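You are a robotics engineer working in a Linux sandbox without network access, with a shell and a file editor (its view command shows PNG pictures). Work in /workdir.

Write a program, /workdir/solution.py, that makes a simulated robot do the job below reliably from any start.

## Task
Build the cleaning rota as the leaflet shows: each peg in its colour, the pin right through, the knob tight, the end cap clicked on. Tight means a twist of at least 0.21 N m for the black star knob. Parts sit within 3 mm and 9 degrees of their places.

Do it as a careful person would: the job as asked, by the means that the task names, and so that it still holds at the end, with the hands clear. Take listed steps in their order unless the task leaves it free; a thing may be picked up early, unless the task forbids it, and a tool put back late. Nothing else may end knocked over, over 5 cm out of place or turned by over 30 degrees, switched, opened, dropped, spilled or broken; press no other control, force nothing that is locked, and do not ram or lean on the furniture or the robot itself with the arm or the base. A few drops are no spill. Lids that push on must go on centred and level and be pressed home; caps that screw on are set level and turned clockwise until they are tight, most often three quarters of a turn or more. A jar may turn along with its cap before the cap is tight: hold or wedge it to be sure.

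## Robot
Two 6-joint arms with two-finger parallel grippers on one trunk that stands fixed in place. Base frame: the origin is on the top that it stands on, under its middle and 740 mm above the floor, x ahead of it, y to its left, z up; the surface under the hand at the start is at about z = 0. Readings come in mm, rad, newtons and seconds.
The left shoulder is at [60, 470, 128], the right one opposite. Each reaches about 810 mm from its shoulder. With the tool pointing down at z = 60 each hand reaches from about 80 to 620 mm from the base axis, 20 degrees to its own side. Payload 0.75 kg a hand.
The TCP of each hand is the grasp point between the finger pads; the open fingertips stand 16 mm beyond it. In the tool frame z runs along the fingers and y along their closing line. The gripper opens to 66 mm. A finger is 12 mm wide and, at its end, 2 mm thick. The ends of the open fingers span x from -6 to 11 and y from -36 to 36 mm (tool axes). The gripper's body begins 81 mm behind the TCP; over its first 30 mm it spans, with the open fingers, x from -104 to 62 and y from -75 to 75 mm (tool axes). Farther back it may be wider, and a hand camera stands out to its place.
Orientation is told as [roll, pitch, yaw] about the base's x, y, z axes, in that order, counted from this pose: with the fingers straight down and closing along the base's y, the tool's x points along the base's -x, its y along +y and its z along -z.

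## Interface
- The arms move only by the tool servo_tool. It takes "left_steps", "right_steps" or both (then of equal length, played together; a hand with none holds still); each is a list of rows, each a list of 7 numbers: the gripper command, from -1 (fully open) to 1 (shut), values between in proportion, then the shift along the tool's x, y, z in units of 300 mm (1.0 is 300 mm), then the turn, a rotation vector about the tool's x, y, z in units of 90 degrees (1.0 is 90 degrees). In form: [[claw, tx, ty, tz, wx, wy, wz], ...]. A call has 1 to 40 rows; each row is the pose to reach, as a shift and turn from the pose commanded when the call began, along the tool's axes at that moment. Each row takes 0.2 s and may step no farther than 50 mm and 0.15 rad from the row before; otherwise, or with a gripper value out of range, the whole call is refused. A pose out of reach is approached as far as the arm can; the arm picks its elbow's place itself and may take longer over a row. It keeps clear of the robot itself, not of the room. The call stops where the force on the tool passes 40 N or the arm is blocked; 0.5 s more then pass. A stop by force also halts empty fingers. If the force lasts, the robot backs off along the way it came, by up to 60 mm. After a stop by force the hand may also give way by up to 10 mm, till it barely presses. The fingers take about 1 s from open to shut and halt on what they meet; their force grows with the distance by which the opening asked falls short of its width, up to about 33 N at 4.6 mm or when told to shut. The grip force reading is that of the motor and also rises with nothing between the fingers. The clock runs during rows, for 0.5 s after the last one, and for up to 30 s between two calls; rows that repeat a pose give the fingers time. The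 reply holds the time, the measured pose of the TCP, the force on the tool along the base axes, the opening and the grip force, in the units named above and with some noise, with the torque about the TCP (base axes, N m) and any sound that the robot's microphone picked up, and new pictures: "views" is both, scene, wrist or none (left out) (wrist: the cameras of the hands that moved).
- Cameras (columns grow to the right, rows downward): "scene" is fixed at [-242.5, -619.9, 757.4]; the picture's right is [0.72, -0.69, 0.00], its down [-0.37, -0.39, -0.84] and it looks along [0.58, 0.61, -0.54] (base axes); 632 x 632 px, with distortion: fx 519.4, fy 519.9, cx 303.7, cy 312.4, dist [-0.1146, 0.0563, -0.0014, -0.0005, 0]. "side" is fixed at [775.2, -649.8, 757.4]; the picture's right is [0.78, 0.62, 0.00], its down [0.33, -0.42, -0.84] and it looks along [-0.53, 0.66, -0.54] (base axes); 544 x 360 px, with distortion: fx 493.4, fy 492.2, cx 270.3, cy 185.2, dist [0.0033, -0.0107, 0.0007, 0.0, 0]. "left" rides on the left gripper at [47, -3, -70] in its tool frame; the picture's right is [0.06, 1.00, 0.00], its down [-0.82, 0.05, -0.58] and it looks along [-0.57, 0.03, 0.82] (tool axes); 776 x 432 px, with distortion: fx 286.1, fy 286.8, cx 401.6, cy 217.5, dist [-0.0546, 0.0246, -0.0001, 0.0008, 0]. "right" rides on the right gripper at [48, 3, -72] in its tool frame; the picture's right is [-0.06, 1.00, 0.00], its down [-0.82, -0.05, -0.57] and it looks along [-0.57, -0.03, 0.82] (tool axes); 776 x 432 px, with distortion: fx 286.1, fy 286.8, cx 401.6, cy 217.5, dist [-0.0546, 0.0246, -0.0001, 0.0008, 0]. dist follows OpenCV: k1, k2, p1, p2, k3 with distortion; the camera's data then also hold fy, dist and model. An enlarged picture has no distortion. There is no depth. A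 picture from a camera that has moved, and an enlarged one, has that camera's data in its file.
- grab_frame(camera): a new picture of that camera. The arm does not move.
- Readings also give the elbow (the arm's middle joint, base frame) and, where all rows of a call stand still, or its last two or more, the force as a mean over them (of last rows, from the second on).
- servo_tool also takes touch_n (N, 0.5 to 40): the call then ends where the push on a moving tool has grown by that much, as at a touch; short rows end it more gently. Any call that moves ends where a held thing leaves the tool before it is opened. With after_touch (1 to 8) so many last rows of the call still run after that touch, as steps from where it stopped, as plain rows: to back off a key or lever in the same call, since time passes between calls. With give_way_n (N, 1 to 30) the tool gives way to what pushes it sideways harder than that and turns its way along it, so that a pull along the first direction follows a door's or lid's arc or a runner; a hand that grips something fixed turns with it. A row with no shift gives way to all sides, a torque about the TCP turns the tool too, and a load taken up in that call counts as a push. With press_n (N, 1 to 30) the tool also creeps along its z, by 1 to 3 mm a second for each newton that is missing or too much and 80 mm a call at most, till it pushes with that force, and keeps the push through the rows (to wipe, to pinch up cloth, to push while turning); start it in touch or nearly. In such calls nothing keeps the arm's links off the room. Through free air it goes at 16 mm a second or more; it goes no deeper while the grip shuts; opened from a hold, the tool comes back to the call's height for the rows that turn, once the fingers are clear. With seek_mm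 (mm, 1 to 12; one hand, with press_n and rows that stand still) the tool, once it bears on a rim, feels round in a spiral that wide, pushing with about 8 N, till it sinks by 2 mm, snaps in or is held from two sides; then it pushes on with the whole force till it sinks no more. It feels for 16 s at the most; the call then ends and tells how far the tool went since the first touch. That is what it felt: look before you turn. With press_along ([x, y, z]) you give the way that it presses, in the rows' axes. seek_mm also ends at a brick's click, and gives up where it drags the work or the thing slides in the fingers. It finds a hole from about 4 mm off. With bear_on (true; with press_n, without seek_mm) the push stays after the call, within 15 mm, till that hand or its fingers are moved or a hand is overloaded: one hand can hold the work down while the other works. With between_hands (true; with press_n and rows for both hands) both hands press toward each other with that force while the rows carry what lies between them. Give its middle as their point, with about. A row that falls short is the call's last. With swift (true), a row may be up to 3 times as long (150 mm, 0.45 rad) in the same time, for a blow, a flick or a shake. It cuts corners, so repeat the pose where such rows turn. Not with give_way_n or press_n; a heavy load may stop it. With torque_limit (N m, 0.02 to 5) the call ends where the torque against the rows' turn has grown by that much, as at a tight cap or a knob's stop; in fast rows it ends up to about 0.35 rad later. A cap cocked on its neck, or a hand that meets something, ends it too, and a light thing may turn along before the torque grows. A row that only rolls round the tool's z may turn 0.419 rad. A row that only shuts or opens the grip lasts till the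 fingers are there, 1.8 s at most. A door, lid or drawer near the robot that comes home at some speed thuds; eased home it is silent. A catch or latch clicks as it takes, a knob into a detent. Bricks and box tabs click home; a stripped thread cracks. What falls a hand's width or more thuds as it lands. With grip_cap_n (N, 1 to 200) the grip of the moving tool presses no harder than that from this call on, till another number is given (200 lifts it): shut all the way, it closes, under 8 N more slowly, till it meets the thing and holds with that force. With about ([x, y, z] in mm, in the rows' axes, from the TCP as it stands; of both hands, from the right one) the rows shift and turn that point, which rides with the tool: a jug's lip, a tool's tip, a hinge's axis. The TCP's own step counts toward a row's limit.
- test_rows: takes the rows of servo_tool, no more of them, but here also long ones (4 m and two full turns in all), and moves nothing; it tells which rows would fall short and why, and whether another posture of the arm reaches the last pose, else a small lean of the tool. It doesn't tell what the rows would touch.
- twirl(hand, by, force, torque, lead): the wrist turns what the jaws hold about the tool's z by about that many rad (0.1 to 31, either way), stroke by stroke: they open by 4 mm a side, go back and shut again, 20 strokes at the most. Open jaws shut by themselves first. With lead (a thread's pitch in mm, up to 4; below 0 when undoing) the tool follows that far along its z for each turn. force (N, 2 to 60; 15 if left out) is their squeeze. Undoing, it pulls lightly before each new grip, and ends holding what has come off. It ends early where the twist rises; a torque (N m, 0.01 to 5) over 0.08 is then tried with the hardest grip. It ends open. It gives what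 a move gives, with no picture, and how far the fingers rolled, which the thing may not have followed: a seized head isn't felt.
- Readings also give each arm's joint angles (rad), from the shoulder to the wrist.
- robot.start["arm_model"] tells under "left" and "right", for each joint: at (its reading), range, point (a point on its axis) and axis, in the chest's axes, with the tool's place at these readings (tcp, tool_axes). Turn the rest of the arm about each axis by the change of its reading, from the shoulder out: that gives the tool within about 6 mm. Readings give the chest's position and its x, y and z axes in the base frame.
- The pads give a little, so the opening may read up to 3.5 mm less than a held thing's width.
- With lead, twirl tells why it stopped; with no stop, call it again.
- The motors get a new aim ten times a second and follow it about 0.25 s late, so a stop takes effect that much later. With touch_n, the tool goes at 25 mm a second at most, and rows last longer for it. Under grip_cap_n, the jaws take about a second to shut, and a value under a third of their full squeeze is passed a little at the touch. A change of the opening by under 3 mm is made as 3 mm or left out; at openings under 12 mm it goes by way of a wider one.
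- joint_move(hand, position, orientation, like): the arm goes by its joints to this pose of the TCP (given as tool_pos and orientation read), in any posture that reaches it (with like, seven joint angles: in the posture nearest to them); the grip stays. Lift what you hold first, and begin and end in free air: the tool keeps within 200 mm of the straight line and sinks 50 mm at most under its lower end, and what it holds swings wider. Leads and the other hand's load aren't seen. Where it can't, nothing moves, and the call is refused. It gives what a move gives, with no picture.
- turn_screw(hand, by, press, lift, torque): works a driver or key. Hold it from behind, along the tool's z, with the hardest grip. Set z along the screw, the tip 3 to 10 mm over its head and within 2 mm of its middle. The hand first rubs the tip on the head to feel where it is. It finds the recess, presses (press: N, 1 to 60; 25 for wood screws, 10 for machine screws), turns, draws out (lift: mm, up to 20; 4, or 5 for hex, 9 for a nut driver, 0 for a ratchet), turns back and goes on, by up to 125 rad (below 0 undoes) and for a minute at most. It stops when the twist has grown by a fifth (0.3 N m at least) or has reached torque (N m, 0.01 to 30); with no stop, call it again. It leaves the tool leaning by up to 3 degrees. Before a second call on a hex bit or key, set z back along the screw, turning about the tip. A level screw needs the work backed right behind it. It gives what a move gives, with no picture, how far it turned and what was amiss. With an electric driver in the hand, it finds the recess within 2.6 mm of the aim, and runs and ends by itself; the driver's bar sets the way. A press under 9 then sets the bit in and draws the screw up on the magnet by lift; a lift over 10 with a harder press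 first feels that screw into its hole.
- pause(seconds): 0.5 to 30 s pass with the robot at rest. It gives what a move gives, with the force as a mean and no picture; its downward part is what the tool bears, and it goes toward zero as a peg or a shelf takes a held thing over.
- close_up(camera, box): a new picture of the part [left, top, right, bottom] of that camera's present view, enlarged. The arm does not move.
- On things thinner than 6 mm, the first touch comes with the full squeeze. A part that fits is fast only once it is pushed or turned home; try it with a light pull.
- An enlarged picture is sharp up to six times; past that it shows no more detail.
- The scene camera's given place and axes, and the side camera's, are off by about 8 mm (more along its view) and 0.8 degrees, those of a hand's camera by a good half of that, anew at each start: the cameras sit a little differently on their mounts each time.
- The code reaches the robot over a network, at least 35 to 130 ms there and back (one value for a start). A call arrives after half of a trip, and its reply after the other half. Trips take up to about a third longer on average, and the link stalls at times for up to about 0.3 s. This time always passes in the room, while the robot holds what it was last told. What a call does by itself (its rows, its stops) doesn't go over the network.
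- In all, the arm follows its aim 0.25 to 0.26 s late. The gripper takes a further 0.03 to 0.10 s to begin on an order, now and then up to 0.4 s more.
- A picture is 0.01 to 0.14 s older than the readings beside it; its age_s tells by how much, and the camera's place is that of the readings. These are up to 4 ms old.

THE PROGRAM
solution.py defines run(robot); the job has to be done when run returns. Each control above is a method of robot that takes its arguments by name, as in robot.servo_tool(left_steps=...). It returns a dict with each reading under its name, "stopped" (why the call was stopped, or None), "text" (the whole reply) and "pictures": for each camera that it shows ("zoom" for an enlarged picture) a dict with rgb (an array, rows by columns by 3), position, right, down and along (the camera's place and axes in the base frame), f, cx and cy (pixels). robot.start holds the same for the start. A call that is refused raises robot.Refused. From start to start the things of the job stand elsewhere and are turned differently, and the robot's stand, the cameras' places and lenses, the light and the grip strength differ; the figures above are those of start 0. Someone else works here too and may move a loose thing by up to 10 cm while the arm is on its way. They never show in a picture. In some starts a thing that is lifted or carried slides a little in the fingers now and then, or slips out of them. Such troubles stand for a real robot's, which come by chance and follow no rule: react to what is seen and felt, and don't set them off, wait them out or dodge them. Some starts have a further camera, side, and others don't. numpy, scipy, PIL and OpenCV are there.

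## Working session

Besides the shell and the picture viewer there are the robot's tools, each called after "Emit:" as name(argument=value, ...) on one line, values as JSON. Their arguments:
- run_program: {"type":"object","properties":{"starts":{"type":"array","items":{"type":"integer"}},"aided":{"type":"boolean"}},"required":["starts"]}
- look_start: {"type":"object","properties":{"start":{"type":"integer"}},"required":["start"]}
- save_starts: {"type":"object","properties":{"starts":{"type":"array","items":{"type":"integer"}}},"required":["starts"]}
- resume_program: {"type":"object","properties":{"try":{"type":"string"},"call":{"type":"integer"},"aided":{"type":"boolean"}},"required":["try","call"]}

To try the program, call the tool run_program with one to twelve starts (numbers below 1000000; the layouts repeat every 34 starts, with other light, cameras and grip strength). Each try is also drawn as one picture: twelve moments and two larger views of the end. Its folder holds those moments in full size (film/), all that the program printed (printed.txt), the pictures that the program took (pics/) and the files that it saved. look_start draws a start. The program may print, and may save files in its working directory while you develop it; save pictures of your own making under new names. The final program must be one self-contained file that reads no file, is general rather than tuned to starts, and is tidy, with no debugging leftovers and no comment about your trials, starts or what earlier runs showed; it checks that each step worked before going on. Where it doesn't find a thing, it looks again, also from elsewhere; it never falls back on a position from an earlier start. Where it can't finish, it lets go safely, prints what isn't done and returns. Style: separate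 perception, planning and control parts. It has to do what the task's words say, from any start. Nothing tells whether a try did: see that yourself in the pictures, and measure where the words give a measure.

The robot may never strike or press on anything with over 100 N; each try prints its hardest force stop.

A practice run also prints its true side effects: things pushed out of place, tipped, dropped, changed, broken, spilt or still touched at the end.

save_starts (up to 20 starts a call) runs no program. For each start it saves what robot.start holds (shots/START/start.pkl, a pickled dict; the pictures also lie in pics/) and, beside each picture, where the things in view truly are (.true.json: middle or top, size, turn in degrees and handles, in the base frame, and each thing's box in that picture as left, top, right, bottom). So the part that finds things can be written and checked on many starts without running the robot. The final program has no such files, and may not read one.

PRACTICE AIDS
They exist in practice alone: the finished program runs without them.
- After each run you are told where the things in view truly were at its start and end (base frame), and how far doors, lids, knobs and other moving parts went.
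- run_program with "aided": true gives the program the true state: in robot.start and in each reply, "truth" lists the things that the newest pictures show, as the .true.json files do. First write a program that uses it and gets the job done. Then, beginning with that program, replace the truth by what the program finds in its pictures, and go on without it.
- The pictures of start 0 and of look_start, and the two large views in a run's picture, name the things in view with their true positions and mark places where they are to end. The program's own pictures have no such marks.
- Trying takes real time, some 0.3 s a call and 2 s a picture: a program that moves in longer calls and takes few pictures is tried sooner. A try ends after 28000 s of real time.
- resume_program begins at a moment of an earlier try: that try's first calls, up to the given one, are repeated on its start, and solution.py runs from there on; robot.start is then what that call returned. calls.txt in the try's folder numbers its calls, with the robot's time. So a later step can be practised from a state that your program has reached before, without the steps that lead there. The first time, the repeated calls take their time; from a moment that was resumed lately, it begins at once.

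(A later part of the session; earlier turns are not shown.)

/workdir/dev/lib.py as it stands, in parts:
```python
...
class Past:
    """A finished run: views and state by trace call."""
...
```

```bash
cd /workdir; cat src/60_plan.py; cat dev/t147.py; cat dev/ed.py
```

```text
# ======================================================================================
# Planning
# ======================================================================================

@functools.cache
def gripper_balls():
    """Balls that cover the shut gripper: x, y, z, radius, and the side that they open to."""
    balls = [(-55, 0, -112, 24, 0), (-84, 0, -108, 26, 0), (47, 0, -76, 19, 0), (33, 0, -92, 18, 0)]
    balls += [(x, y, -88, 17, 0) for x in (-21, -4, 12) for y in np.linspace(-66, 66, 9)]
    for piece, spacing in zip(finger_pieces(0), [3, 6, 9, 10, 10, 10] * 2):
        balls += [(*point, (spacing - 3) / 3, np.sign(point[1])) for point in Solid(piece).skin(spacing)]
    return np.array(balls)


class Body:
    """An arm with its fingers at some opening, and what it holds, among obstacles."""

    def __init__(self, hand, opening, obstacles, load=None):
        self.hand, self.obstacles, balls = hand, obstacles, gripper_balls()
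        self.centres = balls[:, :3] + np.outer(balls[:, 4], [0, opening / 2, 0])
        self.radii = balls[:, 3]
        if load is not None:
            skin = apply(load.place, load.shape.skin)
            self.centres, self.radii = np.vstack([self.centres, skin]), np.r_[self.radii, np.zeros(len(skin))]

    def reaches(self, angles):
        chain = self.hand.chain
        return (((angles > chain.low + 0.08) & (angles < chain.high - 0.08)).all(-1)
                & (abs(angles[..., 3]) < 2.0) & (angles[..., 4] > 0.3) & (chain.stretch(angles) < 0.99))

    def gap(self, angles, limit=20.0):
        """For each set of joint angles, the least gap to any obstacle, and the least to the table."""
        chain = self.hand.chain
        elbow, wrist, _, _ = chain.skeleton(angles + self.hand.offset)
        tool = self.hand.tool(angles)
        links = [np.linspace(*ends, 6, axis=1) for ends in (((chain.shoulder + elbow) / 2, elbow), (elbow, wrist),
                                                            (wrist, tool[:, :3, 3] - 135 * tool[:, :3, 2]))]
        centres = np.hstack([self.centres @ tool[:, :3, :3].transpose(0, 2, 1) + tool[:, None, :3, 3], *links])
        radii = np.r_[self.radii, np.full(18, 52)]
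        gaps = [(clearance(self.obstacles, centres[:, some], limit + radii[some].max()) - radii[some]).min(1)
                for some in (radii < 5, radii >= 5)]
        return np.minimum(*gaps), (centres[..., 2] - radii).min(1)

    def strain(self, angles):
        """How awkward each posture is."""
        return (0.1 * (angles[..., 3] / 1.2) ** 2 + 0.1 * (angles[..., 5] / 2.2) ** 4 + 0.03 / angles[..., 4] ** 2
                + 0.3 * ((self.hand.chain.stretch(angles) - 0.9).clip(0) / 0.07) ** 2)

    def rate(self, tools, rise, floor=0.0, care=0.0):
        """The cost of working at each pose and coming to it from above; infinite where that fails.
        Careful work needs an upright hand and a well bent arm, since these move most exactly."""
        costs, angles = np.full(tools.shape[:-2], np.inf), self.hand.solve(tools)
        raised = self.hand.solve(shifted(tools, rise * UP))
        lean = angle_of(-tools[..., 2, 2])
        slant = angle_of(tools[..., 2, :3] @ unit(self.hand.mount[:3, 3] - PAD))
        able = self.reaches(angles) & self.reaches(raised) & (abs(raised - angles) < 1).all(-1) & (lean < 1.1)
        lowest = (tools[able][:, 2, :3] @ self.centres.T + tools[able][:, 2, 3:] - self.radii).min(1)
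        able[able] = lowest > floor + 0.2
        if able.any():
            gap = self.gap(angles[able], 12.0)[0]
            costs[able] = (self.strain(angles[able]) + 0.5 * lean[able] ** 2 + 2 * (slant[able] - 0.7).clip(0) ** 2
                           + np.where(gap > 0.3, 3 / (1 + gap.clip(0)) ** 1.5, np.inf))
            stretch = self.hand.chain.stretch(angles[able])
            costs[able] += care * (4 * lean[able] ** 2 + 2 * ((stretch - 0.79).clip(0) / 0.06) ** 2)
        return costs

    def ladder(self, angles):
        """Postures that lead from this one upward, and then inward to a tucked one."""
        chain, rungs = self.hand.chain, [angles]
        tool = chain.forward(angles)
        inward = unit((chain.shoulder - tool[:3, 3]) * [1, 1, 0]) * (chain.stretch(angles) > 0.6)
        for rise, retreat in ((25, 0), (60, 0), (100, 25), (160, 70)):
            rung = chain.solve(shifted(tool, rise * UP + retreat * inward))
            if self.reaches(rung) and abs(rung - rungs[-1]).max() < 1:
                rungs.append(rung)
        return rungs + [np.r_[np.clip(angles[0], -1.1, 1.1), -0.25, 1.8, 0, 1.6, angles[5]]]

    def route(self, start, goal):
        """The cheapest joint waypoints from one posture to another, or None if all are blocked."""
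        def cost(a, b, pace, least):
            far = length(np.subtract(*self.hand.chain.forward([a, b])[:, :3, 3])) + 60 * length(b - a)
            gap = np.minimum(*self.gap(np.linspace(a, b, int(far / pace) + 3)[1:], 30.0))
            return far * (1 + 0.03 * ((30 - gap).clip(0) ** 2).mean()) + 1e6 * (gap.min() < least)

        if not np.isfinite(goal).all():
            return None
        ups, downs = self.ladder(start), self.ladder(goal)
        climbs = [np.cumsum([0] + [cost(a, b, 14, least - 2) for a, b in zip(rungs, rungs[1:])])
                  for rungs, least in ((ups, min(np.min(self.gap(start[None])), 0)), (downs, 0))]
        best, route, margin = 1e6, None, np.clip(self.gap(np.array([start, goal]))[0].min() - 1, 0.5, 4)
        for i, j in sorted(np.ndindex(len(ups), len(downs)), key=sum):
            total = climbs[0][i] + climbs[1][j]
            if total < best and (total := total + cost(ups[i], downs[j], 20, margin)) < best:
                best, route = total, ups[1:i + 1] + downs[j::-1]
        return route


PITCHES = [0, 180, *np.outer([15, 28, 37, 45, 53, 70, 87, 105, 120, 130, 137, 143, 162], [1, -1]).flat]
FINGER_ROOM = 9.0
CRAMPED = 6.0, 7.5, (0, 1.5, 3)     # finger room, step and backs of the grips on a part that is hard to get at


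@dataclasses.dataclass
class Transfer:
    """One arm takes a part with a grip and brings it to a rest, or else to its place on the board."""
    hand: HandModel
    grip: np.ndarray
    width: float
    opening: float
    rest: np.ndarray
    cost: float         # of the whole way to the board
    risk: float         # the share of it that comes from taking the part


class Grips:
    """Poses of the tool in a part's frame, each drawn back from its full depth by one of some distances.
    Those in a column differ only by the part's symmetry. A pinch, given as a spot and the angle by which
    the closing line slopes, takes the place of the part's proper hold."""

    def __init__(self, part, hands, obstacles, room=FINGER_ROOM, step=15, backs=(0,), pinch=None):
        self.part, self.room, self.stride = part, room, round(15 / step)
        pitch, self.backs = np.array([(np.radians(angle), back) for angle in PITCHES for back in backs
                                      if pinch or abs(angle) <= part.pitch]).T
        spots, slope = pinch or (part.hold + np.outer(5 * (abs(np.cos(pitch)) + abs(np.sin(pitch))), UP), 0)
        upright = rot(2, np.radians(part.yaws or np.arange(0, 360, step)))[:, None] @ TOOL_DOWN
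        turns = upright @ rot(0, slope) @ rot(1, pitch)
        self.poses = pose(spots + part.lead * upright[..., 0] - turns @ PAD - self.backs[:, None] * turns[..., 2], turns)
        if part.yaws:
            self.poses, self.backs = self.poses.reshape(1, -1, 4, 4), np.tile(self.backs, len(part.yaws))
        self.bodies = [Body(hand, part.width + room, obstacles) for hand in hands]

    def rate(self, place, rise=45, stride=1, **options):
        tools = levelled(self.part, place) @ self.poses[::stride]
        return np.array([body.rate(tools, rise, **options) for body in self.bodies]) + 0.2 * self.backs

    def placing(self, place, **options):
        """The cost of holding the part at a place, for each hand and column."""
        return self.rate(place, stride=self.stride, **options).min(1)

    def taking(self):
        """The cost of each grip where the part is. After setbacks, chance lets other grips have a turn."""
        part = self.part
        costs = self.rate(part.place, floor=min(part.shape.lowest(part.place), 1.5))
        return costs + 0.2 * part.setbacks * np.random.default_rng(part.setbacks).random(costs.shape)

    def cheapest(self, ways):
        """The best transfer, given the further costs of going to each rest."""
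        part, costs = self.part, np.array([self.taking + cost[:, None] for cost, _ in ways])
        way, hand, row, column = np.unravel_index(costs.argmin(), costs.shape)
        grip = inverse(part.place) @ levelled(part, part.place) @ self.poses[row, column]
        return Transfer(self.bodies[hand].hand, grip, part.width, part.width + self.room, ways[way][1], costs.min(),
                        self.taking[hand, row, column] if np.isfinite(costs.min()) else np.inf)


def levelled(part, place):
    """The same place of a round part, spun so that its x axis is level."""
    if part.yaws or abs(place[2, 2]) > 0.98:
        return place
    across = unit(np.cross(UP, place[:3, 2]))
    return pose(place[:3, 3], np.c_[across, np.cross(place[:3, 2], across), place[:3, 2]])


def free_spots(radius, hands, obstacles):
    """Roomy spots on the table: one near each arm, and some that both can reach."""
    spots = np.mgrid[40:480:15, -200:620:15, 12:13].reshape(3, -1).T.astype(float)
    room = clearance(obstacles, spots, 90.0)
    far = [abs(length((spots - hand.chain.shoulder)[:, :2]) - 380) for hand in hands]
    chosen = []
    for reach in (*far, *[np.max(far, 0)] * 4):
        merit = room - 0.5 * (reach - 120).clip(0) - 1e3 * (room < radius + 5)
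        for spot in chosen:
            merit -= 1e3 * (length(spots - spot) < 70)
        if merit.max() > -200:
            chosen.append(spots[merit.argmax()] * [1, 1, 0])
    return chosen


def rests(part, hands, obstacles):
    """Free places on the table where a part can be put down to be taken anew."""
    postures = [posture for tilt, posture in zip(part.tilts, part.postures)
                if tilt in (0, part.pitch) or 80 < tilt <= part.pitch - 45]
    return [pose(spot, rot(2, yaw)) @ posture
            for spot in free_spots(part.shape.radius, hands, obstacles) for posture in postures
            for yaw in np.radians(np.arange(0, 360, 360 if posture[2, 2] > 0.9 and not part.yaws else 30))]


def rests_as_held(load, hands, obstacles):
    """Places on the table where a load can be let go from a hand that points straight down."""
    posture = pose(rotation=TOOL_DOWN) @ load.place
    lowest = min(load.shape.lowest(posture), -FINGER_END[2] - 1)
    return [pose(spot - lowest * UP) @ posture for spot in free_spots(load.shape.radius, hands, obstacles)]


def first_move(grips, goal, places):
    """The first transfer of the cheapest way to bring a part to its goal, by way of three rests at most."""
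    part = grips.part
    fitting = np.mean([grips.placing(goal @ pose(part.drop * UP, rot(1, dive)), rise=part.entry - part.drop + 25,
                                     care=part.care) for dive in {-part.dive, part.dive}], 0)
    # Seen much from the side, a part is hard to centre. Seen from straight behind, a head hides how its stem points.
    slant = angle_of(grips.poses[0, :, 2, :3] @ unit(grips.bodies[0].hand.mount[:3, 3] - PAD))
    fitting += 6 * (slant.clip(0.55, 0.9) - 0.55) ** 2
    if part.is_peg or part.shape is PIN:
        fitting += 0.5 * np.exp(-(slant / 0.22) ** 2)
    ways = [(fitting, None)]
    if places and grips.cheapest(ways).cost > 1.3:
        resting = np.array([grips.placing(place) for place in places])
        onward, hops = 1 + (resting + fitting).min((1, 2)), 1 + (resting[:, None] + resting).min((2, 3))
        for _ in range(2):
            onward = np.minimum(onward, (hops + onward).min(1))
        ways += zip(resting + onward[:, None, None], places)
    return grips.cheapest(ways)


def makeshift_moves(part, hands, obstacles, places):
    """Transfers that only bring a round, lying part into the open: it is pinched across
    its foot, from end to end, or slantwise across its head."""
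    places = [place for place in places if abs(place[2, 2]) < 0.2]
    if part.yaws or abs(part.place[2, 2]) > 0.5 or not places:
        return
    foot, head = (part.shape.solids[k].corners for k in (0, -1))
    slant = np.arctan2(*np.ptp(head, axis=0)[[2, 0]])
    for corners, slope in ((foot, 0), (part.shape.corners, np.pi / 2), (head, slant), (head, -slant)):
        pinched = dataclasses.replace(part, width=np.ptp(corners @ rot(0, slope)[:, 1]))
        grips = Grips(pinched, hands, [*obstacles, part], *CRAMPED, ((corners.min(0) + corners.max(0)) / 2, slope))
        if np.isfinite(grips.taking).any():
            yield grips.cheapest([(grips.placing(place), place) for place in places[:24]])


def plan_transfer(part, goal, hands, obstacles):
    """Tries roomy, deep grips first. Tight, shallow or makeshift ones are for a part that is hard to get at."""
    places = rests(part, hands, obstacles)
    best = first_move(Grips(part, hands, obstacles), goal, places)
    if best.cost > 5:
        cramped = first_move(Grips(part, hands, obstacles, *CRAMPED), goal, places)
        best = cramped if cramped.cost + 0.5 < best.cost else best
    if best.risk > 2.8:
        safer = [move for move in makeshift_moves(part, hands, obstacles, places) if move.risk + 1 < best.risk]
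        best = min(safer, key=lambda move: move.cost, default=best)
    return best if np.isfinite(best.cost) else None


def handiest(part, held, places, body, drop, rise):
    """Of some places for a held part, and their equals by its symmetry, the one that suits the arm best."""
    spins = pose(rotation=rot(2, np.radians(np.arange(0, 360, 360 if part.yaws else 7.5))))
    places = (np.reshape(places, (-1, 1, 4, 4)) @ spins).reshape(-1, 4, 4)
    costs = body.rate(shifted(places, (drop + 2) * UP) @ inverse(held), rise - drop, care=part.care * (drop > 0))
    return places[costs.argmin()] if np.isfinite(costs).any() else None


def above(hand, spot, roll):
    """The posture with the tool pointing straight down at a spot, and its last joint at an angle."""
    return np.r_[hand.solve(pose(spot, TOOL_DOWN))[:5], roll]


# Postures from which the hands' cameras cover the table with much overlap: bearing from the shoulder,
# distance, lean outward, lean sideways and roll of the tool (degrees and mm).
STATIONS = {
    "left": [(30, 250, 0, 0, 70), (45, 200, -15, 0, 0), (25, 360, 5, 0, 0), (15, 380, 15, 15, -70),
             (0, 300, -10, -15, 0), (-15, 390, 15, 0, 0), (-20, 240, 0, 0, -80), (-50, 200, -20, 0, 0),
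             (-40, 400, 0, -15, 80), (-45, 500, 25, 0, 0), (-55, 340, -10, 15, 0), (-60, 470, 15, 0, 0),
             (-65, 430, 0, 0, -70), (-85, 300, -15, 0, 0), (-80, 420, 0, 0, 70)],
    "right": [(20, 380, 15, 0, 0), (30, 260, 0, 0, 70), (45, 220, -15, 0, 0), (42, 480, 25, 0, 0),
              (45, 400, 0, 15, -70), (55, 360, -10, -15, 0), (65, 430, 0, 0, 70), (80, 300, -15, 0, 0),
              (81, 400, 0, 0, -70)]}
PARKED = np.array([0, -0.3, 1.75, 0, 1.7, 0])
ROLL_REACH = 3.5 * LOBE
# Along the tool's x and y: by how much a load looks nearer to the camera than it is,
# and where to try in turn if it does not go in. The camera is least sure along x.
PARALLAX = np.array([0.2, 0])
SEARCH = np.array([(0, 0), (0.5, 0), (-0.7, 0), (1.5, 0), (0, 1), (0, -1), (-1.7, 0), (2.5, 0),
                   (1.3, 1), (1.3, -1), (-1.3, 1), (-1.3, -1), (0, 0), (0, 0)])
PRESS_SPOTS = [(0, 0), (0, 0), (0, 2), (0, -2), (2.5, 0), (-2.5, 0)]
GIVE_UP = 5
ROUNDS = 16
ROUNDS = 7  # DEV


def station(chain, bearing, distance, *turns):
    bearing, lean, sideways, roll = np.radians([bearing, *turns])
    return chain.solve(pose(chain.shoulder * [1, 1, 0] + rot(2, bearing) @ [distance, 0, 255],
                            rot(2, bearing) @ rot(1, -lean) @ rot(0, sideways) @ rot(2, roll) @ TOOL_DOWN))
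from lib import *
for a in sys.argv[1:]:
    run,_,rng=a.partition(':');P=Past(run);lo,hi=map(int,(rng or '0-9999').split('-'));print('==',a);first=None
    for t in P.T:
        n=int(t[0])
        if t[1]=='PLATE': first=None;print(' '.join(t[:4]))
        S=P.S.get(n)
        if not S or not S['load'] or S['load'][0]!='plate' : continue
        if first is None: first=next(P.S[k]['load'][1] for k in range(n-3,n+1) if k in P.S and P.S[k]['load'])
        if not lo<=n<=hi: continue
        if t[1]=='held' and 'SLID' in t: print(' SLID',end='')
        if t[1]=='BALK': print(' B',end='')
        if t[1]!='down' or t[2] not in os.environ.get('H','16.8').split(): continue
        r=P.L[n][2];T={x['name']:x for x in r.get('truth',[])};h=('left','right')[S['arm']];H=P.H[h]
        if 'title plate' not in T: continue
        tool=H.tool(H.chain.read(r[h+'_joint angles'],r[h+'_tool_pos'],r[h+'_orientation']));B=T['rota board'];p=T['title plate'];e=np.sign(S['load'][1][0,0])
        true=(rot(2,-np.radians(B['yaw']))@(np.array(p['centre'])-B['centre'])+[0,-113,14])*[e,1,1];o=[]
        for ld in (S['load'][1],first):
            rel=inverse(S['parts']['board']['place'])@tool@ld;bel=(apply(rel,PLATE.middle)-[0,123,40.5])*[e,1,1]
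            o.append('%5.1f %4.1f %4.1f t%4.1f'%(*bel,np.degrees(-e*rel[2,0])))
        print('\n',n,t[2].rjust(4),'bel',o[0],'| first',o[1],'| true %5.1f %4.1f %4.1f t%d'%(*true,p['tilt']),end='')
    print()
def sub(p,a,b):
    p='/workdir/src/'+p.removesuffix('.py')+'.py';s=open(p).read();assert s.count(a)==1,(p,a,s.count(a));open(p,'w').write(s.replace(a,b))
def cut(p,a,z,b):
    p='/workdir/src/'+p.removesuffix('.py')+'.py';s=open(p).read();assert s.count(a)==1,(p,a);i=s.index(a);j=s.index(z,i) if z else len(s);open(p,'w').write(s[:i]+b+s[j:])
```

```bash
cd /workdir/dev; ls ../runs | tail -8; python3 t147.py 047_153 047_165 2>&1 | cut -c1-130 | head -90
```

```text
046_start95
047_start137
047_start141
047_start144
047_start153
047_start156
047_start158
047_start165
Traceback (most recent call last):
  File "/workdir/dev/t147.py", line 3, in <module>
    run,_,rng=a.partition(':');P=Past(run);lo,hi=map(int,(rng or '0-9999').split('-'));print('==',a);first=None
                                 ~~~~^^^^^
  File "/workdir/dev/lib.py", line 30, in __init__
    s.run=run;s.L=pickle.load(open(f'/workdir/runs/{run}/log.pkl','rb'));s.S=pickle.load(open(f'/workdir/runs/{run}/state.pkl','rb
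                              ~~~~^^^^^^^^^^^^^^^^^^^^^^^^^^^^^^^^^^^^^
FileNotFoundError: [Errno 2] No such file or directory: '/workdir/runs/047_153/log.pkl'
```

```bash
cd /workdir; cat src/25_kit.py; grep -n "PLATE" src/20_parts.py
```

```text
SEATS = {"rack": RACK_HOLES, "stand": [8 * UP], "block": [5.5 * UP]}
TIGHT = 0.21            # N m
THREAD = 0.2            # mm that the knob sinks per rad
LOBE = np.pi / 4        # from one grip on the star knob to the next


@dataclasses.dataclass(eq=False)
class Part(Thing):
    name: str
    shape: Shape
    tilts: tuple = (0,)                 # attitudes that it may be found in, in degrees from upright
    holder: str = None                  # the holder that is made for it
    goal: tuple = (0, 0, 0)             # its built place, on the board
    entry: float = 0.0                  # how far above that place it begins to engage
    drop: float = 0.0                   # how far above that place it is let go
    dive: float = 0.0                   # the angle by which it goes in corner first
    guides: tuple = ("board",)          # what takes it, and what else it passes through
    width: float = 0.0                  # between the fingers
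    hold: tuple = (0, 0, 0)             # the lowest point that the fingertips reach
    lead: float = 0.0                   # how far from there, toward the hand's camera, it is taken
    pitch: int = 30                     # by how many degrees the fingers may point off its axis
    yaws: tuple = ()                    # the closing directions that suit it, unless it is round
    play: tuple = (0.7, 0.7, 1.5, 1.5, 1.5, 1.5)    # how it may shift and turn (degrees) once it is built
    care: float = 0.1                   # how much it matters that the arm moves exactly to fit it
    match: float = 0.25                 # the least score of a fit that shows it in its built place
    place: np.ndarray = None
    handled: bool = False               # it has been picked up
    built: bool = False                 # it sits on the board
    done: bool = False                  # and is fastened, if it has to be
    clicked: bool = False               # it was heard to snap home
    setbacks: int = 0
    refuted: tuple = ()                 # spots where a closer look did not show it

    @property
    def postures(self):
        return [self.shape.resting(tilt) for tilt in self.tilts]

    @property
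    def is_peg(self):
        return self.holder == "rack"

    @property
    def host(self):
        return self.guides[0]

    @property
    def captive(self):
        """Whether it goes in too deep to be jolted out again."""
        return self.entry > 20

    def doubts(self, spot):
        return sum(length((spot - refuted)[..., :2]) < 12 for refuted in self.refuted)


def make_parts():
    """The parts in the leaflet's order."""
    pegs = [Part(paint + " peg", PEGS[paint], (0, 90, 180), "rack", ring + 22 * UP, entry=16, drop=1.4,
                 guides=("disc",), width=21, hold=21 * UP, pitch=180, care=1) for paint, ring in zip(COLOURS, RINGS)]
    return [
        Part("spacer", SPACER, goal=18 * UP, entry=92, drop=14, width=32, hold=1.2 * UP, match=0.15),
        Part("disc", DISC, goal=26 * UP, entry=84, drop=1, width=29, hold=14 * UP, pitch=15,
             yaws=tuple(np.arange(22.5, 360, 45)), play=(0.8, 0.8, 0.7, 0.2, 0.2, 2.5), match=0.4),
        Part("pointer", POINTER, goal=54 * UP, entry=56, drop=0.3, width=22, hold=(0, -16, 1.2), yaws=(90, -90),
             play=(0.6, 0.6, 1, 3.5, 1.5, 3.5)),
        Part("pin", PIN, (84.5, 180, 38, 60), "block", LOCK + 19 * UP, entry=43, drop=6,
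             guides=("board", "disc", "pointer"), width=16, hold=44.5 * UP, pitch=137),
        *pegs,
        Part("collar", COLLAR, (0, 90), goal=62 * UP, entry=48, drop=4, width=19, hold=4 * UP, pitch=137),
        Part("knob", KNOB, (0, 90), goal=82 * UP, entry=28, drop=8, width=29, hold=2.5 * UP, pitch=60,
             play=(0.5, 0.5, 3, 1, 1, 0)),
        Part("cap", CAP, (0, 90, 180), goal=101.5 * UP, entry=8.5, drop=1.5, width=16, hold=2 * UP, pitch=143),
        Part("plate", PLATE, (0, 90), "stand", SLOT, entry=15, drop=1, dive=0.1,
             width=6, hold=27 * UP, lead=14, pitch=45, yaws=(0, 180))]
159:PLATE = Shape([Solid(np.vstack([oblong(-50 + cut, 50 - cut, -3 + cut, 3 - cut, z)
168:STAND_WITH_PLATE = Shape(STAND.solids + [prism(oblong(-50, 50, -3, 3, 8), 45, "teal")])
```

```bash
cd /workdir/dev; python3 t147.py 047_start153 047_start165 2>&1 | cut -c1-130 | head -100
```

```text
== 047_start153
928 PLATE left 0.0
 SLID
 949 16.8 bel   0.7 -0.2 16.3 t 6.0 | first   3.6 -0.2 17.8 t 5.5 | true   4.3 -1.1 18.0 t6
 961 16.8 bel   0.3 -0.0 16.8 t 6.2 | first   3.1 -0.0 18.7 t 4.8 | true   4.3 -1.1 19.0 t5 B
 975 16.8 bel   0.4  0.6 16.7 t 6.3 | first   2.6  0.6 19.6 t 5.8 | true   3.5  0.1 20.0 t4 B
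 989 16.8 bel  -0.2 -0.5 16.9 t 5.6 | first   1.5 -0.4 19.8 t 6.8 | true   2.1 -1.6 20.0 t3 B
 1003 16.8 bel   0.4  1.8 16.3 t 5.1 | first   1.5  1.8 20.5 t 8.2 | true   2.8  1.3 20.0 t21079 PLATE left -0.0

 1098 16.8 bel   0.1 -0.4 17.1 t 5.5 | first   0.5 -0.4 17.0 t 5.2 | true   0.2 -1.2 17.0 t5 B
 1111 16.8 bel  -0.2  0.4 17.1 t 6.1 | first   0.1  0.4 17.7 t 7.5 | true   0.4 -0.2 17.0 t6 B
 1124 16.8 bel   0.6 -0.4 16.6 t 6.1 | first   1.3 -0.4 18.7 t 8.9 | true   1.1 -1.4 18.0 t5 B
 1137 16.8 bel  -0.1  1.8 16.7 t 5.9 | first   1.2  1.8 19.5 t 8.2 | true   0.8  1.8 19.0 t4 B SLID
 1159 16.8 bel   0.9  0.2 17.0 t 6.2 | first   3.4  0.2 22.0 t 9.5 | true   3.5  0.1 21.0 t3 B
 1174 16.8 bel  -1.3 -0.1 16.5 t 5.1 | first   1.2 -0.1 19.6 t 7.9 | true   0.4 -0.2 19.0 t3 B
 1188 16.8 bel  -0.5 -1.5 16.9 t 4.9 | first   1.5 -1.5 21.4 t10.3 | true   1.1 -1.4 20.0 t2 B
 1202 16.8 bel   0.0  2.1 17.3 t 6.7 | first   2.7  2.1 20.5 t11.7 | true   2.8  1.3 19.0 t2 B
 1216 16.8 bel   1.5  1.7 16.4 t 6.8 | first   3.9  1.7 19.2 t11.2 | true   3.8  1.1 18.0 t2 B SLID
 1234 16.8 bel  -0.9  1.3 17.0 t 6.1 | first   0.7  1.3 21.9 t15.0 | true   1.6  0.6 20.0 t4 B
 1248 16.8 bel   1.1 -1.5 17.3 t 6.0 | first   3.1 -1.4 21.7 t15.2 | true   3.1 -1.8 19.0 t2 B
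 1262 16.8 bel  -1.3 -1.7 16.8 t 5.9 | first   1.1 -1.7 21.3 t15.6 | true   2.1 -1.6 19.0 t2 B1337 PLATE left 0.0

 1356 16.8 bel  -0.3 -0.0 16.8 t 6.7 | first  -0.3 -0.0 17.3 t 5.0 | true  -0.8 -0.9 18.0 t5 SLID
 1371 16.8 bel  -0.7 -0.2 16.4 t 6.3 | first   0.6 -0.2 19.1 t 2.0 | true   0.4 -0.2 20.0 t21449 PLATE left 0.0
 SLID
 1468 16.8 bel   0.2  0.2 16.3 t 5.9 | first   2.7  0.2 20.3 t 1.1 | true   1.4 -0.4 21.0 t11543 PLATE left 28.0

 1563 16.8 bel   0.1  0.2 16.6 t 6.3 | first   0.1  0.2 16.7 t 6.2 | true  -0.6  0.0 17.0 t7
== 047_start165
1180 PLATE left 28.0
 SLID
 1203 16.8 bel  -0.6  0.4 16.9 t 5.7 | first  -1.1  0.4 19.6 t 5.6 | true  -1.4 -0.4 19.0 t2 B
 1217 16.8 bel  -0.3 -0.5 16.4 t 5.9 | first  -0.9 -0.5 19.3 t 5.1 | true  -1.4 -0.4 19.0 t1 B
 1232 16.8 bel  -0.1  0.5 17.4 t 5.5 | first  -0.5  0.5 19.5 t 2.3 | true  -1.2  0.6 20.0 t3 B
 1246 16.8 bel  -0.6 -1.0 17.0 t 6.0 | first  -0.7 -1.0 17.9 t 0.9 | true  -1.6 -1.4 18.0 t1 B
 1261 16.8 bel   1.0 -0.2 17.3 t 6.2 | first   1.1 -0.2 17.8 t 0.3 | true  -0.4 -0.6 18.0 t2 B
 1275 16.8 bel   0.6  0.2 16.4 t 5.4 | first   0.6  0.2 16.9 t-1.1 | true  -1.4 -0.4 18.0 t0
 1287 16.8 bel  -1.4  0.2 16.7 t 5.7 | first  -1.4  0.2 17.2 t-0.7 | true  -2.4 -0.2 18.0 t1 B
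 1301 16.8 bel   0.1  1.5 16.6 t 5.9 | first   0.4  1.5 16.4 t-1.2 | true  -1.1  1.6 17.0 t1 B
 1315 16.8 bel   0.5 -2.6 16.6 t 5.5 | first   0.8 -2.6 16.3 t-2.4 | true  -0.9 -3.5 18.0 t1 B
 1329 16.8 bel   1.0 -1.4 17.1 t 5.9 | first   1.5 -1.4 16.4 t-2.8 | true  -0.6 -1.5 18.0 t1 B
 1343 16.8 bel  -0.8 -1.2 16.5 t 6.2 | first  -0.2 -1.2 15.4 t-3.4 | true  -2.5 -1.2 17.0 t1 B
 1357 16.8 bel   1.1  1.4 16.7 t 5.7 | first   1.9  1.4 15.2 t-4.7 | true  -0.1  1.4 17.0 t1 B
 1371 16.8 bel  -0.4  1.2 16.6 t 6.0 | first   0.6  1.2 14.6 t-5.3 | true  -2.2  0.7 17.0 t1 B1445 PLATE left 0.0

 1464 16.8 bel  -0.3 -0.4 17.8 t 6.2 | first   0.5 -0.4 18.7 t 5.1 | true   0.6 -0.7 19.0 t5
 1476 16.8 bel   0.2  0.4 16.4 t 5.9 | first   1.3  0.4 17.7 t 4.4 | true   0.7  0.3 18.0 t4 B
 1489 16.8 bel   0.3 -1.2 16.0 t 5.8 | first   1.2 -1.1 17.1 t 4.5 | true   0.4 -1.7 17.0 t5
```

```bash
cd /workdir/dev; awk '$1>=1090 && $1<=1131' ../runs/047_start153/trace.txt | cut -c1-170; python3 - <<'E'
from lib import *
import glob
for run in sorted(glob.glob('/workdir/runs/04[67]_*')):
    run=run.split('/')[-1];P=Past(run);out=[]
    for t in P.T:
        n=int(t[0]);S=P.S.get(n)
        if not S or not S['load'] or S['load'][0]!='plate': continue
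        if t[1]=='BALK': out.append('B@'+last)
        if t[1]=='down': last=t[2]
        if t[1]!='down' or t[2]!='16.8': continue
        r=P.L[n][2];T={x['name']:x for x in r.get('truth',[])}
        if 'title plate' in T: out.append('y%+.0f'%((T['title plate']['yaw']-T['rota board']['yaw']+90)%180-90))
    print(run,' '.join(out[:40]))
E
```

```text
1091   held #457 s0.58 v0.72 [-0.1 0 0.2 0 -0.2 0] or #458 s0.63 v0.71 [-2.0 0 -2.9 0 4.1 0]
1091   track board  #459 s0.68 v0.10 [-0.2 0.1 0.2 0 0 -0.1]
1092   down 27 0.39 0.05 -0.14 0.8
1093   down 24 -1.06 -1.00 -0.25 4.3
1094   down 21 0.49 0.15 0.57 5.2
1096   held #460 s0.60 v0.72 [0.1 0 -0.2 0 0.1 0] or #461 s0.61 v0.72 [0.1 0 -0.3 0 0.2 0]
1096   track board  #462 s0.65 v0.10 [0.2 0 0 0 0 0.1]
1097   down 18.5 0.33 0.50 0.20 5.2
1098   down 16.8 0.35 0.32 -0.41 5.3
1099   down 14 0.34 0.57 -0.08 9.2
1100   down 12 -0.13 1.01 -1.68 13.0
1101   down 9.5 -4.48 1.92 -3.82 12.7
1101 BALK
1104   held #463 s0.57 v0.71 [0 0 0.1 0 1.8 0] or #464 s0.65 v0.70 [-3.5 0 -1.5 0 5.4 0]
1104   track board  #465 s0.64 v0.09 [0.2 -0.1 0 0 0 0]
1105   down 27 0.28 0.09 0.27 1.3
1106   down 24 0.00 -0.62 0.36 2.5
1107   down 21 -0.82 0.06 -0.23 4.7
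1109   held #466 s0.57 v0.71 [-0.1 0 0.1 0 -0.1 0] or #467 s0.63 v0.72 [-0.8 0 2.3 0 -1.8 0]
1109   track board  #468 s0.65 v0.09 [0 0.1 0 0 0 0.1]
1110   down 18.5 -0.37 0.13 -0.25 5.0
1111   down 16.8 -0.27 0.17 -0.45 4.3
1112   down 14 0.11 -0.84 -0.39 4.9
1113   down 12 -0.56 -0.03 -1.52 12.1
1114   down 9.5 -4.94 0.92 -3.60 13.7
1114 BALK
1117   held #469 s0.63 v0.70 [-0.3 0 0.6 0 1.8 0] or #470 s0.62 v0.70 [-0.8 0 1.8 0 1.0 0]
1117   track board  #471 s0.63 v0.09 [0.1 0 0 0 0 0]
1118   down 27 0.68 -0.35 0.55 0.1
1119   down 24 -0.71 -0.02 -0.65 5.5
1120   down 21 -0.83 0.13 -0.40 5.4
1122   held #472 s0.61 v0.70 [-0.1 0 0.4 0 -0.3 0] or #473 s0.61 v0.70 [-0.4 0 1.1 0 -0.8 0]
1122   track board  #474 s0.65 v0.09 [-0.1 -0.2 0 0 0 0.1]
1123   down 18.5 0.21 -0.27 0.39 4.2
1124   down 16.8 0.41 -0.34 0.02 4.7
1125   down 14 -0.07 0.29 -0.11 3.9
1126   down 12 -0.09 0.68 -0.40 10.2
1127   down 9.5 -3.71 1.32 -3.15 8.9
1127 BALK
1130   held #475 s0.64 v0.70 [-0.2 0 0.5 0 -0.2 0] or #476 s0.64 v0.70 [-1.4 0 0.7 0 0.4 0]
1130   track board  #477 s0.63 v0.09 [0.1 0.1 0 0 0 0]
1131   down 27 0.36 -0.09 -0.43 5.3
046_start104 y+1 y+0 y+0
046_start113 y+0
046_start133 y+1
046_start72 y+0
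046_start75 y+1
046_start86 y+0
046_start95 y+0
047_start137 y-1
047_start141 y+0
047_start144 y+0
047_start153 y+0 y+0 B@5.2 y+0 B@5.2 y+0 B@5.2 y+0 y+0 B@9.5 y+0 B@9.5 y+0 B@9.5 y+0 B@5.2 y+0 B@1.0 y+0 B@5.2 y+0 B@5.2 y+0 B@5.2 y+0 B@1.0 y-1 B@5.2 y+0 B@5.2 y+0 B@5.2 y+0 y+0 y+0 y+0
047_start156 y+0
047_start158 y+0
047_start165 y+1 B@5.2 y+0 B@1.0 y+1 B@5.2 y+1 B@5.2 y+1 B@5.2 y+1 y+1 B@5.2 y+1 B@5.2 y+1 B@5.2 y+1 B@5.2 y+1 B@5.2 y+0 B@5.2 y+1 B@5.2 y+1 y+1 B@9.5 y+1
```

```bash
cd /workdir/dev; H="16.8 14 12 9.5 5.2 1.0" python3 t147.py 047_start153:1079-1145 047_start153:1543-1570 047_start165:1180-1225 047_start165:1445-1500 047_start137 047_start156 2>&1 | cut -c1-130 | head -90
```

```text
== 047_start153:1079-1145
928 PLATE left 0.0
1079 PLATE left -0.0

 1098 16.8 bel   0.1 -0.4 17.1 t 5.5 | first   0.5 -0.4 17.0 t 5.2 | true   0.2 -1.2 17.0 t5
 1099   14 bel   0.1 -0.6 14.0 t 5.5 | first   0.4 -0.6 13.9 t 5.2 | true   0.2 -1.2 14.0 t5
 1100   12 bel  -0.5 -0.9 13.6 t 5.6 | first  -0.1 -0.9 13.5 t 5.3 | true  -0.1 -2.1 13.0 t4
 1101  9.5 bel  -0.9 -0.7 13.2 t 6.1 | first  -0.5 -0.7 13.1 t 5.8 | true  -0.8 -0.9 13.0 t4 B
 1111 16.8 bel  -0.2  0.4 17.1 t 6.1 | first   0.1  0.4 17.7 t 7.5 | true   0.4 -0.2 17.0 t6
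 1112   14 bel   0.4  1.3 14.3 t 6.0 | first   0.6  1.3 14.8 t 7.4 | true   0.6  0.8 15.0 t6
 1113   12 bel  -0.4  0.7 13.4 t 6.1 | first  -0.2  0.7 13.9 t 7.5 | true   0.4 -0.2 13.0 t4
 1114  9.5 bel  -0.9  0.9 13.0 t 6.6 | first  -0.7  0.9 13.5 t 8.0 | true  -0.6  0.0 13.0 t4 B
 1124 16.8 bel   0.6 -0.4 16.6 t 6.1 | first   1.3 -0.4 18.7 t 8.9 | true   1.1 -1.4 18.0 t5
 1125   14 bel  -0.1 -0.9 14.0 t 6.0 | first   0.7 -0.9 16.0 t 8.8 | true   0.2 -1.2 15.0 t5
 1126   12 bel  -0.2 -1.3 12.3 t 6.1 | first   0.6 -1.2 14.3 t 8.9 | true   0.2 -1.2 14.0 t5
 1127  9.5 bel   0.1 -1.0 12.5 t 6.5 | first   0.9 -1.0 14.5 t 9.3 | true   0.2 -1.2 14.0 t5 B
 1137 16.8 bel  -0.1  1.8 16.7 t 5.9 | first   1.2  1.8 19.5 t 8.2 | true   0.8  1.8 19.0 t4
 1138   14 bel  -0.0  1.6 14.2 t 6.0 | first   1.3  1.6 17.0 t 8.3 | true   0.6  0.8 16.0 t4
 1139   12 bel   0.2  1.5 12.0 t 6.0 | first   1.5  1.5 14.7 t 8.2 | true   0.6  0.8 14.0 t4
 1140  9.5 bel   1.8  1.7 10.6 t 5.8 | first   3.1  1.7 13.4 t 8.1 | true   2.8  1.3 13.0 t4
 1141  5.2 bel  -0.1  1.5  8.3 t 4.7 | first   1.1  1.5 11.1 t 6.9 | true   0.6  0.8 10.0 t0 B1337 PLATE left 0.0
1449 PLATE left 0.0
1543 PLATE left 28.0

== 047_start153:1543-1570
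928 PLATE left 0.0
1079 PLATE left -0.0
1337 PLATE left 0.0
1449 PLATE left 0.0
1543 PLATE left 28.0

 1563 16.8 bel   0.1  0.2 16.6 t 6.3 | first   0.1  0.2 16.7 t 6.2 | true  -0.6  0.0 17.0 t7
 1564   14 bel  -0.3  0.1 14.4 t 6.3 | first  -0.4  0.1 14.5 t 6.2 | true  -1.6  0.3 14.0 t7
 1565   12 bel   0.2  0.4 12.1 t 6.4 | first   0.1  0.4 12.2 t 6.3 | true  -0.6  0.0 12.0 t7
 1566  9.5 bel   3.3  0.3  9.0 t 6.2 | first   3.3  0.3  9.1 t 6.2 | true   2.6  0.3  9.0 t6
 1567  5.2 bel   2.2  0.5  5.0 t 4.2 | first   2.2  0.5  5.1 t 4.2 | true   1.6  0.6  5.0 t4
 1568  1.0 bel   1.3  0.0  0.2 t 0.4 | first   1.2  0.0  0.3 t 0.3 | true   0.4 -0.2  0.0 t1
== 047_start165:1180-1225
1180 PLATE left 28.0
 SLID
 1203 16.8 bel  -0.6  0.4 16.9 t 5.7 | first  -1.1  0.4 19.6 t 5.6 | true  -1.4 -0.4 19.0 t2
 1204   14 bel  -0.2  0.4 13.8 t 5.7 | first  -0.7  0.4 16.5 t 5.5 | true  -1.4 -0.4 15.0 t2
 1205   12 bel  -0.5  0.1 11.9 t 5.7 | first  -1.1  0.1 14.7 t 5.6 | true  -1.4 -0.4 14.0 t2
 1206  9.5 bel   2.9 -0.1  9.2 t 5.4 | first   2.4 -0.1 11.9 t 5.3 | true   1.7  0.1 11.0 t2
 1207  5.2 bel   2.9  0.2  7.6 t 3.8 | first   2.3  0.2 10.3 t 3.7 | true   1.7  0.1  9.0 t0 B
 1217 16.8 bel  -0.3 -0.5 16.4 t 5.9 | first  -0.9 -0.5 19.3 t 5.1 | true  -1.4 -0.4 19.0 t1
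 1218   14 bel   0.2 -0.2 14.0 t 5.9 | first  -0.4 -0.2 16.9 t 5.2 | true  -0.4 -0.6 16.0 t1
 1219   12 bel  -0.0 -0.2 12.5 t 5.9 | first  -0.6 -0.2 15.4 t 5.1 | true  -1.4 -0.4 14.0 t1
 1220  9.5 bel   3.8 -0.3  9.0 t 5.6 | first   3.2 -0.3 12.0 t 4.8 | true   2.5 -1.0 11.0 t1
 1221  5.2 bel   3.9 -0.9  7.1 t 3.9 | first   3.2 -0.9 10.1 t 3.1 | true   2.5 -1.0 10.0 t0
 1222  1.0 bel   2.3 -1.7  6.1 t 0.4 | first   1.4 -1.7  9.0 t-0.4 | true   0.4 -1.7 10.0 t0 B1445 PLATE left 0.0

== 047_start165:1445-1500
1180 PLATE left 28.0
1445 PLATE left 0.0

 1464 16.8 bel  -0.3 -0.4 17.8 t 6.2 | first   0.5 -0.4 18.7 t 5.1 | true   0.6 -0.7 19.0 t5
 1476 16.8 bel   0.2  0.4 16.4 t 5.9 | first   1.3  0.4 17.7 t 4.4 | true   0.7  0.3 18.0 t4
 1477   14 bel   0.1  0.2 13.7 t 5.9 | first   1.2  0.2 15.0 t 4.4 | true   0.7  0.3 15.0 t4
 1478   12 bel  -0.2  0.2 11.6 t 5.9 | first   0.9  0.2 12.9 t 4.4 | true   0.7  0.3 13.0 t4
 1479  9.5 bel   0.3  0.4 11.8 t 6.1 | first   1.4  0.4 13.1 t 4.5 | true   0.7  0.3 13.0 t5 B
 1489 16.8 bel   0.3 -1.2 16.0 t 5.8 | first   1.2 -1.1 17.1 t 4.5 | true   0.4 -1.7 17.0 t5
 1491   14 bel  -0.2 -0.4 14.2 t 5.8 | first   0.8 -0.4 15.3 t 4.5 | true   0.6 -0.7 16.0 t5
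 1492   12 bel  -0.6 -0.4 11.8 t 5.8 | first   0.3 -0.4 12.9 t 4.5 | true  -0.4 -0.6 13.0 t5
 1493  9.5 bel   1.1 -0.3  9.9 t 5.8 | first   2.1 -0.3 11.0 t 4.4 | true   1.6 -0.9 12.0 t4
 1494  5.2 bel   0.3  0.4  6.2 t 4.8 | first   1.2  0.4  7.3 t 3.5 | true   0.7  0.3  8.0 t3
 1495  1.0 bel  -0.8  0.5  0.6 t 0.8 | first   0.0  0.5  1.8 t-0.6 | true  -0.3  0.4  2.0 t1
== 047_start137
737 PLATE left 0.0

 756 16.8 bel  -0.4 -0.3 15.9 t 5.9 | first  -0.9 -0.3 15.1 t 6.4 | true  -1.6 -0.2 15.0 t6
 757   14 bel   0.0 -0.0 13.6 t 5.8 | first  -0.5 -0.0 12.9 t 6.4 | true  -0.6 -0.4 13.0 t6
 758   12 bel  -0.3  0.2 11.8 t 5.9 | first  -0.8  0.2 11.0 t 6.4 | true  -1.6 -0.2 11.0 t6
 759  9.5 bel   3.3  0.3  9.8 t 5.9 | first   2.8  0.3  9.1 t 6.4 | true   2.5 -0.1  9.0 t6
 760  5.2 bel   2.4 -0.3  5.5 t 4.3 | first   1.9 -0.3  4.7 t 4.8 | true   1.4 -0.8  5.0 t5
 761  1.0 bel   0.2  0.5  1.5 t 0.1 | first  -0.2  0.5  0.7 t 0.6 | true  -0.4  0.6  1.0 t1
== 047_start156
756 PLATE left 0.0

 774 16.8 bel  -0.5 -0.6 17.0 t 5.7 | first  -0.4 -0.6 17.1 t 5.6 | true   0.0 -1.0 17.0 t6
 776   14 bel  -0.3 -0.3 14.3 t 5.7 | first  -0.2 -0.3 14.5 t 5.6 | true   0.0  0.0 14.0 t6
 777   12 bel  -0.4 -0.1 11.6 t 5.6 | first  -0.3 -0.1 11.8 t 5.6 | true   0.0  0.0 12.0 t5
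 778  9.5 bel   2.2  0.1  9.0 t 5.7 | first   2.3  0.1  9.1 t 5.6 | true   2.0  0.1  9.0 t6
 779  5.2 bel   1.6 -0.2  5.2 t 4.2 | first   1.7 -0.2  5.4 t 4.2 | true   2.0  0.1  5.0 t4
 780  1.0 bel   0.3 -0.5  0.7 t-0.0 | first   0.4 -0.5  0.8 t-0.1 | true   0.0  0.0  1.0 t0
```

```bash
cd /workdir/dev; sed -n 25,60p lib.py | cut -c1-260; cat ../src/40_fit.py; cat xg.py
```

```text
                v=View(dict(p,rgb=np.array(Image.open(f))[...,:3]),H[h],q,last[h+'_width']);v.tag=tag;v.side=h;v.file=f;v.call=n;v.zoom=c=='zoom';v.exposure=.77 if v.zoom else 1;V.append(v)
    return L,H,V
class Past:
    """A finished run: views and state by trace call."""
    def __init__(s,run):
        s.run=run;s.L=pickle.load(open(f'/workdir/runs/{run}/log.pkl','rb'));s.S=pickle.load(open(f'/workdir/runs/{run}/state.pkl','rb'));s.maps=s.S.pop('maps');s.H=mkhands(s.L[0][2])
        for h,(e,t) in zip(s.H.values(),s.S[max(s.S)]['hands']): h.adjust(e);h.table=t
        files={c:sorted(glob.glob(f'/workdir/runs/{run}/pics/*_{c}.png'),key=lambda f:int(os.path.basename(f).split('_')[0])) for c in ('left','right','zoom')}
        for c in files:
            k=sum(c in r['pictures'] for _,_,r,_ in s.L[1:]);files[c]=files[c][len(files[c])-k:] if k else []
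        s.pics={};last=None
        for n,(name,kw,r,tag) in list(enumerate(s.L))[1:]:
            if 'left_tool_pos' in r: last=r
            for c,p in r['pictures'].items():
                if c in files: s.pics[n]=(files[c].pop(0),kw['camera'] if c=='zoom' else c,p,last,c=='zoom')
        s.T=[l.split() for l in open(f'/workdir/runs/{run}/trace.txt') if l[:1].isdigit()]
    def view(s,n):
        f,h,p,r,z=s.pics[n];H=s.H[h]
        v=View(dict(p,rgb=np.array(Image.open(f))[...,:3]),H,H.chain.read(r[h+'_joint angles'],r[h+'_tool_pos'],r[h+'_orientation']),r[h+'_width']);v.call=n;v.exposure=.77 if z else 1;return v
    def scene(s,n):
        sc=Scene(make_parts(),[h.chain.shoulder for h in s.H.values()]);S=s.S[n]
        for p in sc.parts+sc.holders+[sc.board]: vars(p).update(S['parts'][p.name])
        sc.fixed,sc.clutter=([Thing(Shape([Solid(c) for c in cs]),pl) for cs,pl in S[k]] for k in ('fixed','clutter'));sc.bare,sc.tidy=(m.astype(float) for m in s.maps);return sc
def drawfit(fit,v,size=384,zoom=1.3):
    m=apply(fit.place,fit.shape.middle);c=v.project(m);r=min(330,max(20,zoom*fit.shape.radius*v.focal[0]/max(v.depth(m),30)));k=size/2/r
    im=cv2.warpAffine(v.rgb,np.array([[k,0,size/2-k*c[0]],[0,k,size/2-k*c[1]]]),(size,size),flags=cv2.INTER_CUBIC)
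    for p in v.project(Outline(fit.shape,fit.place,v,fit.screens).points): cv2.circle(im,tuple(int(a) for a in np.rint((p-c)*k+size/2)),0 if k<1.5 else 1,(255,0,255),-1)
    return im
def surveys(*pats):
    """run[:k] patterns -> (Past, call, views, scene, truth by name)"""
    L=[]
    for pat in pats:
        pat,_,ks=pat.partition(':')
        L+=[(os.path.basename(os.path.dirname(d)),ks or '0') for d in sorted(glob.glob('/workdir/runs/%s/state.pkl'%pat))]
    k0=os.environ.get('HALF')
    for run,ks in (L if k0 is None else L[int(k0)::2]):

# ======================================================================================
# Perception: fitting a shape's edges to views
# ======================================================================================

class Outline:
    """Points along those edges of a shape that a view can show, with their outward normals."""

    def __init__(self, shape, place, view, screens=(), lenient=False):
        spacing = 3 * length(apply(place, shape.middle) - view.eye) / view.focal[0]
        points, tangents, paints = shape.rims(place, view.project, spacing)
        seen = read_at(view.free, view.project(points)) & (view.depth(points) > 30)
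        seen[seen] = ~shape.hides(place, view.eye, points[seen], -0.2)
        for thing in screens:
            seen[seen] = ~thing.shape.hides(thing.place, view.eye, points[seen], 1.0)
        self.view, self.points, self.paints, self.share = view, points[seen], paints[seen], seen.mean()
        along = unit(view.project(self.points + 0.1 * unit(tangents[seen])) - view.project(self.points))
        self.normals = along[:, ::-1] * [-1, 1]
        if lenient:
            plain = (np.minimum(*self.sides(view.project(self.points))) < 0.5) | (UNPAINTED[self.paints] > 0)
            self.points, self.paints, self.normals = self.points[plain], self.paints[plain], self.normals[plain]

    def sides(self, pixels):
        """How like each edge's paint the picture is just inside and just outside of it."""
        return [LIKENESS[self.paints, read_at(self.view.labels, pixels + step * self.normals)] for step in (-2.0, 2.5)]

    def support(self, points):
        """From 0 to 1: how well the picture shows the right edge at each of the moved points."""
        pixels, (nx, ny) = self.view.project(points), self.normals.T
        edge = (read_at(self.view.edges, pixels) * np.c_[nx * nx - ny * ny, 2 * nx * ny]).sum(-1).clip(0) / 127
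        return (0.25 + 0.75 * edge) * (0.25 + 0.75 * self.painted(pixels))

    def painted(self, pixels):
        return np.maximum(np.subtract(*self.sides(pixels)), UNPAINTED[self.paints])

    def offsets(self, reach):
        """How far out along its normal each edge shows in the picture, and how surely."""
        steps = np.arange(-reach - 0.5, reach + 0.6, 0.5)
        pixels = self.view.project(self.points) + steps[:, None, None] * self.normals
        across = self.normals[:, ::-1] * [-1, 1]
        profile = np.mean([cv2.remap(self.view.rgb, (pixels + k * across).astype(np.float32), None,
                                     cv2.INTER_CUBIC) for k in (-1, 0, 1)], 0)
        slope = 2 * ndimage.gaussian_filter1d(profile, 1.3, 0, 1, mode="nearest") / (profile.mean((0, 2))[:, None] + 30)
        strength = length(slope) * (slope.sum(-1) * SHADE[self.paints] >= 0)
        low, peak, high = strength[:-2], strength[1:-1], strength[2:]
        merit = ((peak > low) & (peak >= high)) * peak ** 2 / (peak ** 2 + 0.06 ** 2) \
            * (0.3 + 0.7 * self.painted(pixels[1:-1]))
        best = (merit * np.exp(-(steps[1:-1, None] / reach) ** 2)).argmax(0), np.arange(len(self.points))
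        fine = 0.25 * (high - low)[best] / np.maximum((2 * peak - low - high)[best], 1e-6)
        return steps[1:-1][best[0]] + fine.clip(-0.5, 0.5), merit[best]


class Fit:
    """Moves a shape from a guessed place to where it best matches some views. The spread tells
    how far it may shift along, and turn about, the axes of a frame, by default one at its middle.
    A lenient fit leaves out the edges that lie before something of the same colour."""

    def __init__(self, shape, place, views, spread, frame=None, screens=(), lenient=False):
        self.shape, self.guess, self.screens, self.lenient = shape, place, screens, lenient
        self.spread, middle = np.r_[spread[:3], np.radians(spread[3:])], apply(place, shape.middle)
        self.frame, self.twist = pose(middle) if frame is None else frame, np.zeros(6)
        merits = [view.shows(middle, shape.radius) / length(view.eye - middle) for view in views]
        self.views = [views[k] for k in np.argsort(merits)[-7:]]

    def placed(self, twist):
        twist = twist * self.spread
        move = pose(twist[..., :3], Rotation.from_rotvec(twist[..., 3:]).as_matrix())
        return self.frame @ move @ inverse(self.frame) @ self.guess

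    @property
    def place(self):
        return trued(self.placed(self.twist))

    def outlines(self):
        outlines = [Outline(self.shape, self.place, view, self.screens, self.lenient) for view in self.views]
        return [outline for outline in outlines if len(outline.points) > 5]

    def search(self, tries=400):
        chance = np.random.default_rng(0)
        for width in (1.0, 0.4, 0.15):
            twists = self.twist + width * np.vstack([np.zeros(6), chance.normal(size=(tries, 6))])
            moves, total = self.placed(twists) @ inverse(self.place), np.zeros(len(twists))
            for outline in self.outlines():
                total += outline.support(outline.points @ moves[:, :3, :3].transpose(0, 2, 1)
                                         + moves[:, None, :3, 3]).sum(1)
            self.twist = twists[total.argmax()] * (self.spread > 0)
        return self

    def refine(self, *close_ups):
        self.views = [*self.views, *close_ups]
        for reach in (3.5, 2.5, 2.0):
            moves = self.placed(self.twist + 1e-3 * np.eye(6)) @ inverse(self.place)
            slopes, offsets, merits = [np.zeros((0, 7))], [[]], [[]]
            for outline in self.outlines():
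                pixels = outline.view.project(outline.points)
                shifts = [outline.view.project(apply(move, outline.points)) - pixels for move in moves]
                # The last unknown is by how much blur and glare swell all the edges.
                slopes.append(np.c_[1e3 * (shifts * outline.normals).sum(-1).T, np.full(len(pixels), 0.2)])
                offset, merit = outline.offsets(reach)
                offsets.append(offset)
                merits.append(merit)
            slopes, offsets, merits = map(np.concatenate, (slopes, offsets, merits))
            change = np.zeros(7)
            for scale in (reach / 2, reach / 3, 0.6, 0.6):
                weighted = slopes.T * 3 * merits / (1 + ((offsets - slopes @ change) / scale) ** 2) ** 1.5
                change = np.linalg.solve(weighted @ slopes + np.eye(7), weighted @ offsets - np.r_[self.twist, 0])
            self.twist = self.twist + change[:6]
        outlines = self.outlines()
        self.seen = sum(outline.share for outline in outlines)
        self.score = sum(o.share * o.support(o.points).mean() for o in outlines) / (self.seen + 0.02)
        return self


def _run(robot):
    b = Builder(robot); b.survey(); sc = b.scene; p = sc.named['plate']; lane = sc.plate_lane; err = [0, 0]
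    def off(plate, end, height):
        g = sc.goal(plate); c = apply(g, [50 * end, 0, 0])
        return shifted(turned(lane(plate, end, height), rot(2, np.radians(err[1])), c), g[:3, 0] * end * err[0])
    sc.plate_lane = off
    for err[:] in ((0, 0), (1.5, 0), (-1.5, 0), (0, 1), (0, -1)):
        TRACE('ERR', err)
        try: b.install(p)
        except Setback as e:
            TRACE('SETBACK', e); print(err, e); b.free_hand(); b.survey()
        TRACE('end', truth('plate')); p.built = p.done = False
    b.go(PARKED)
```

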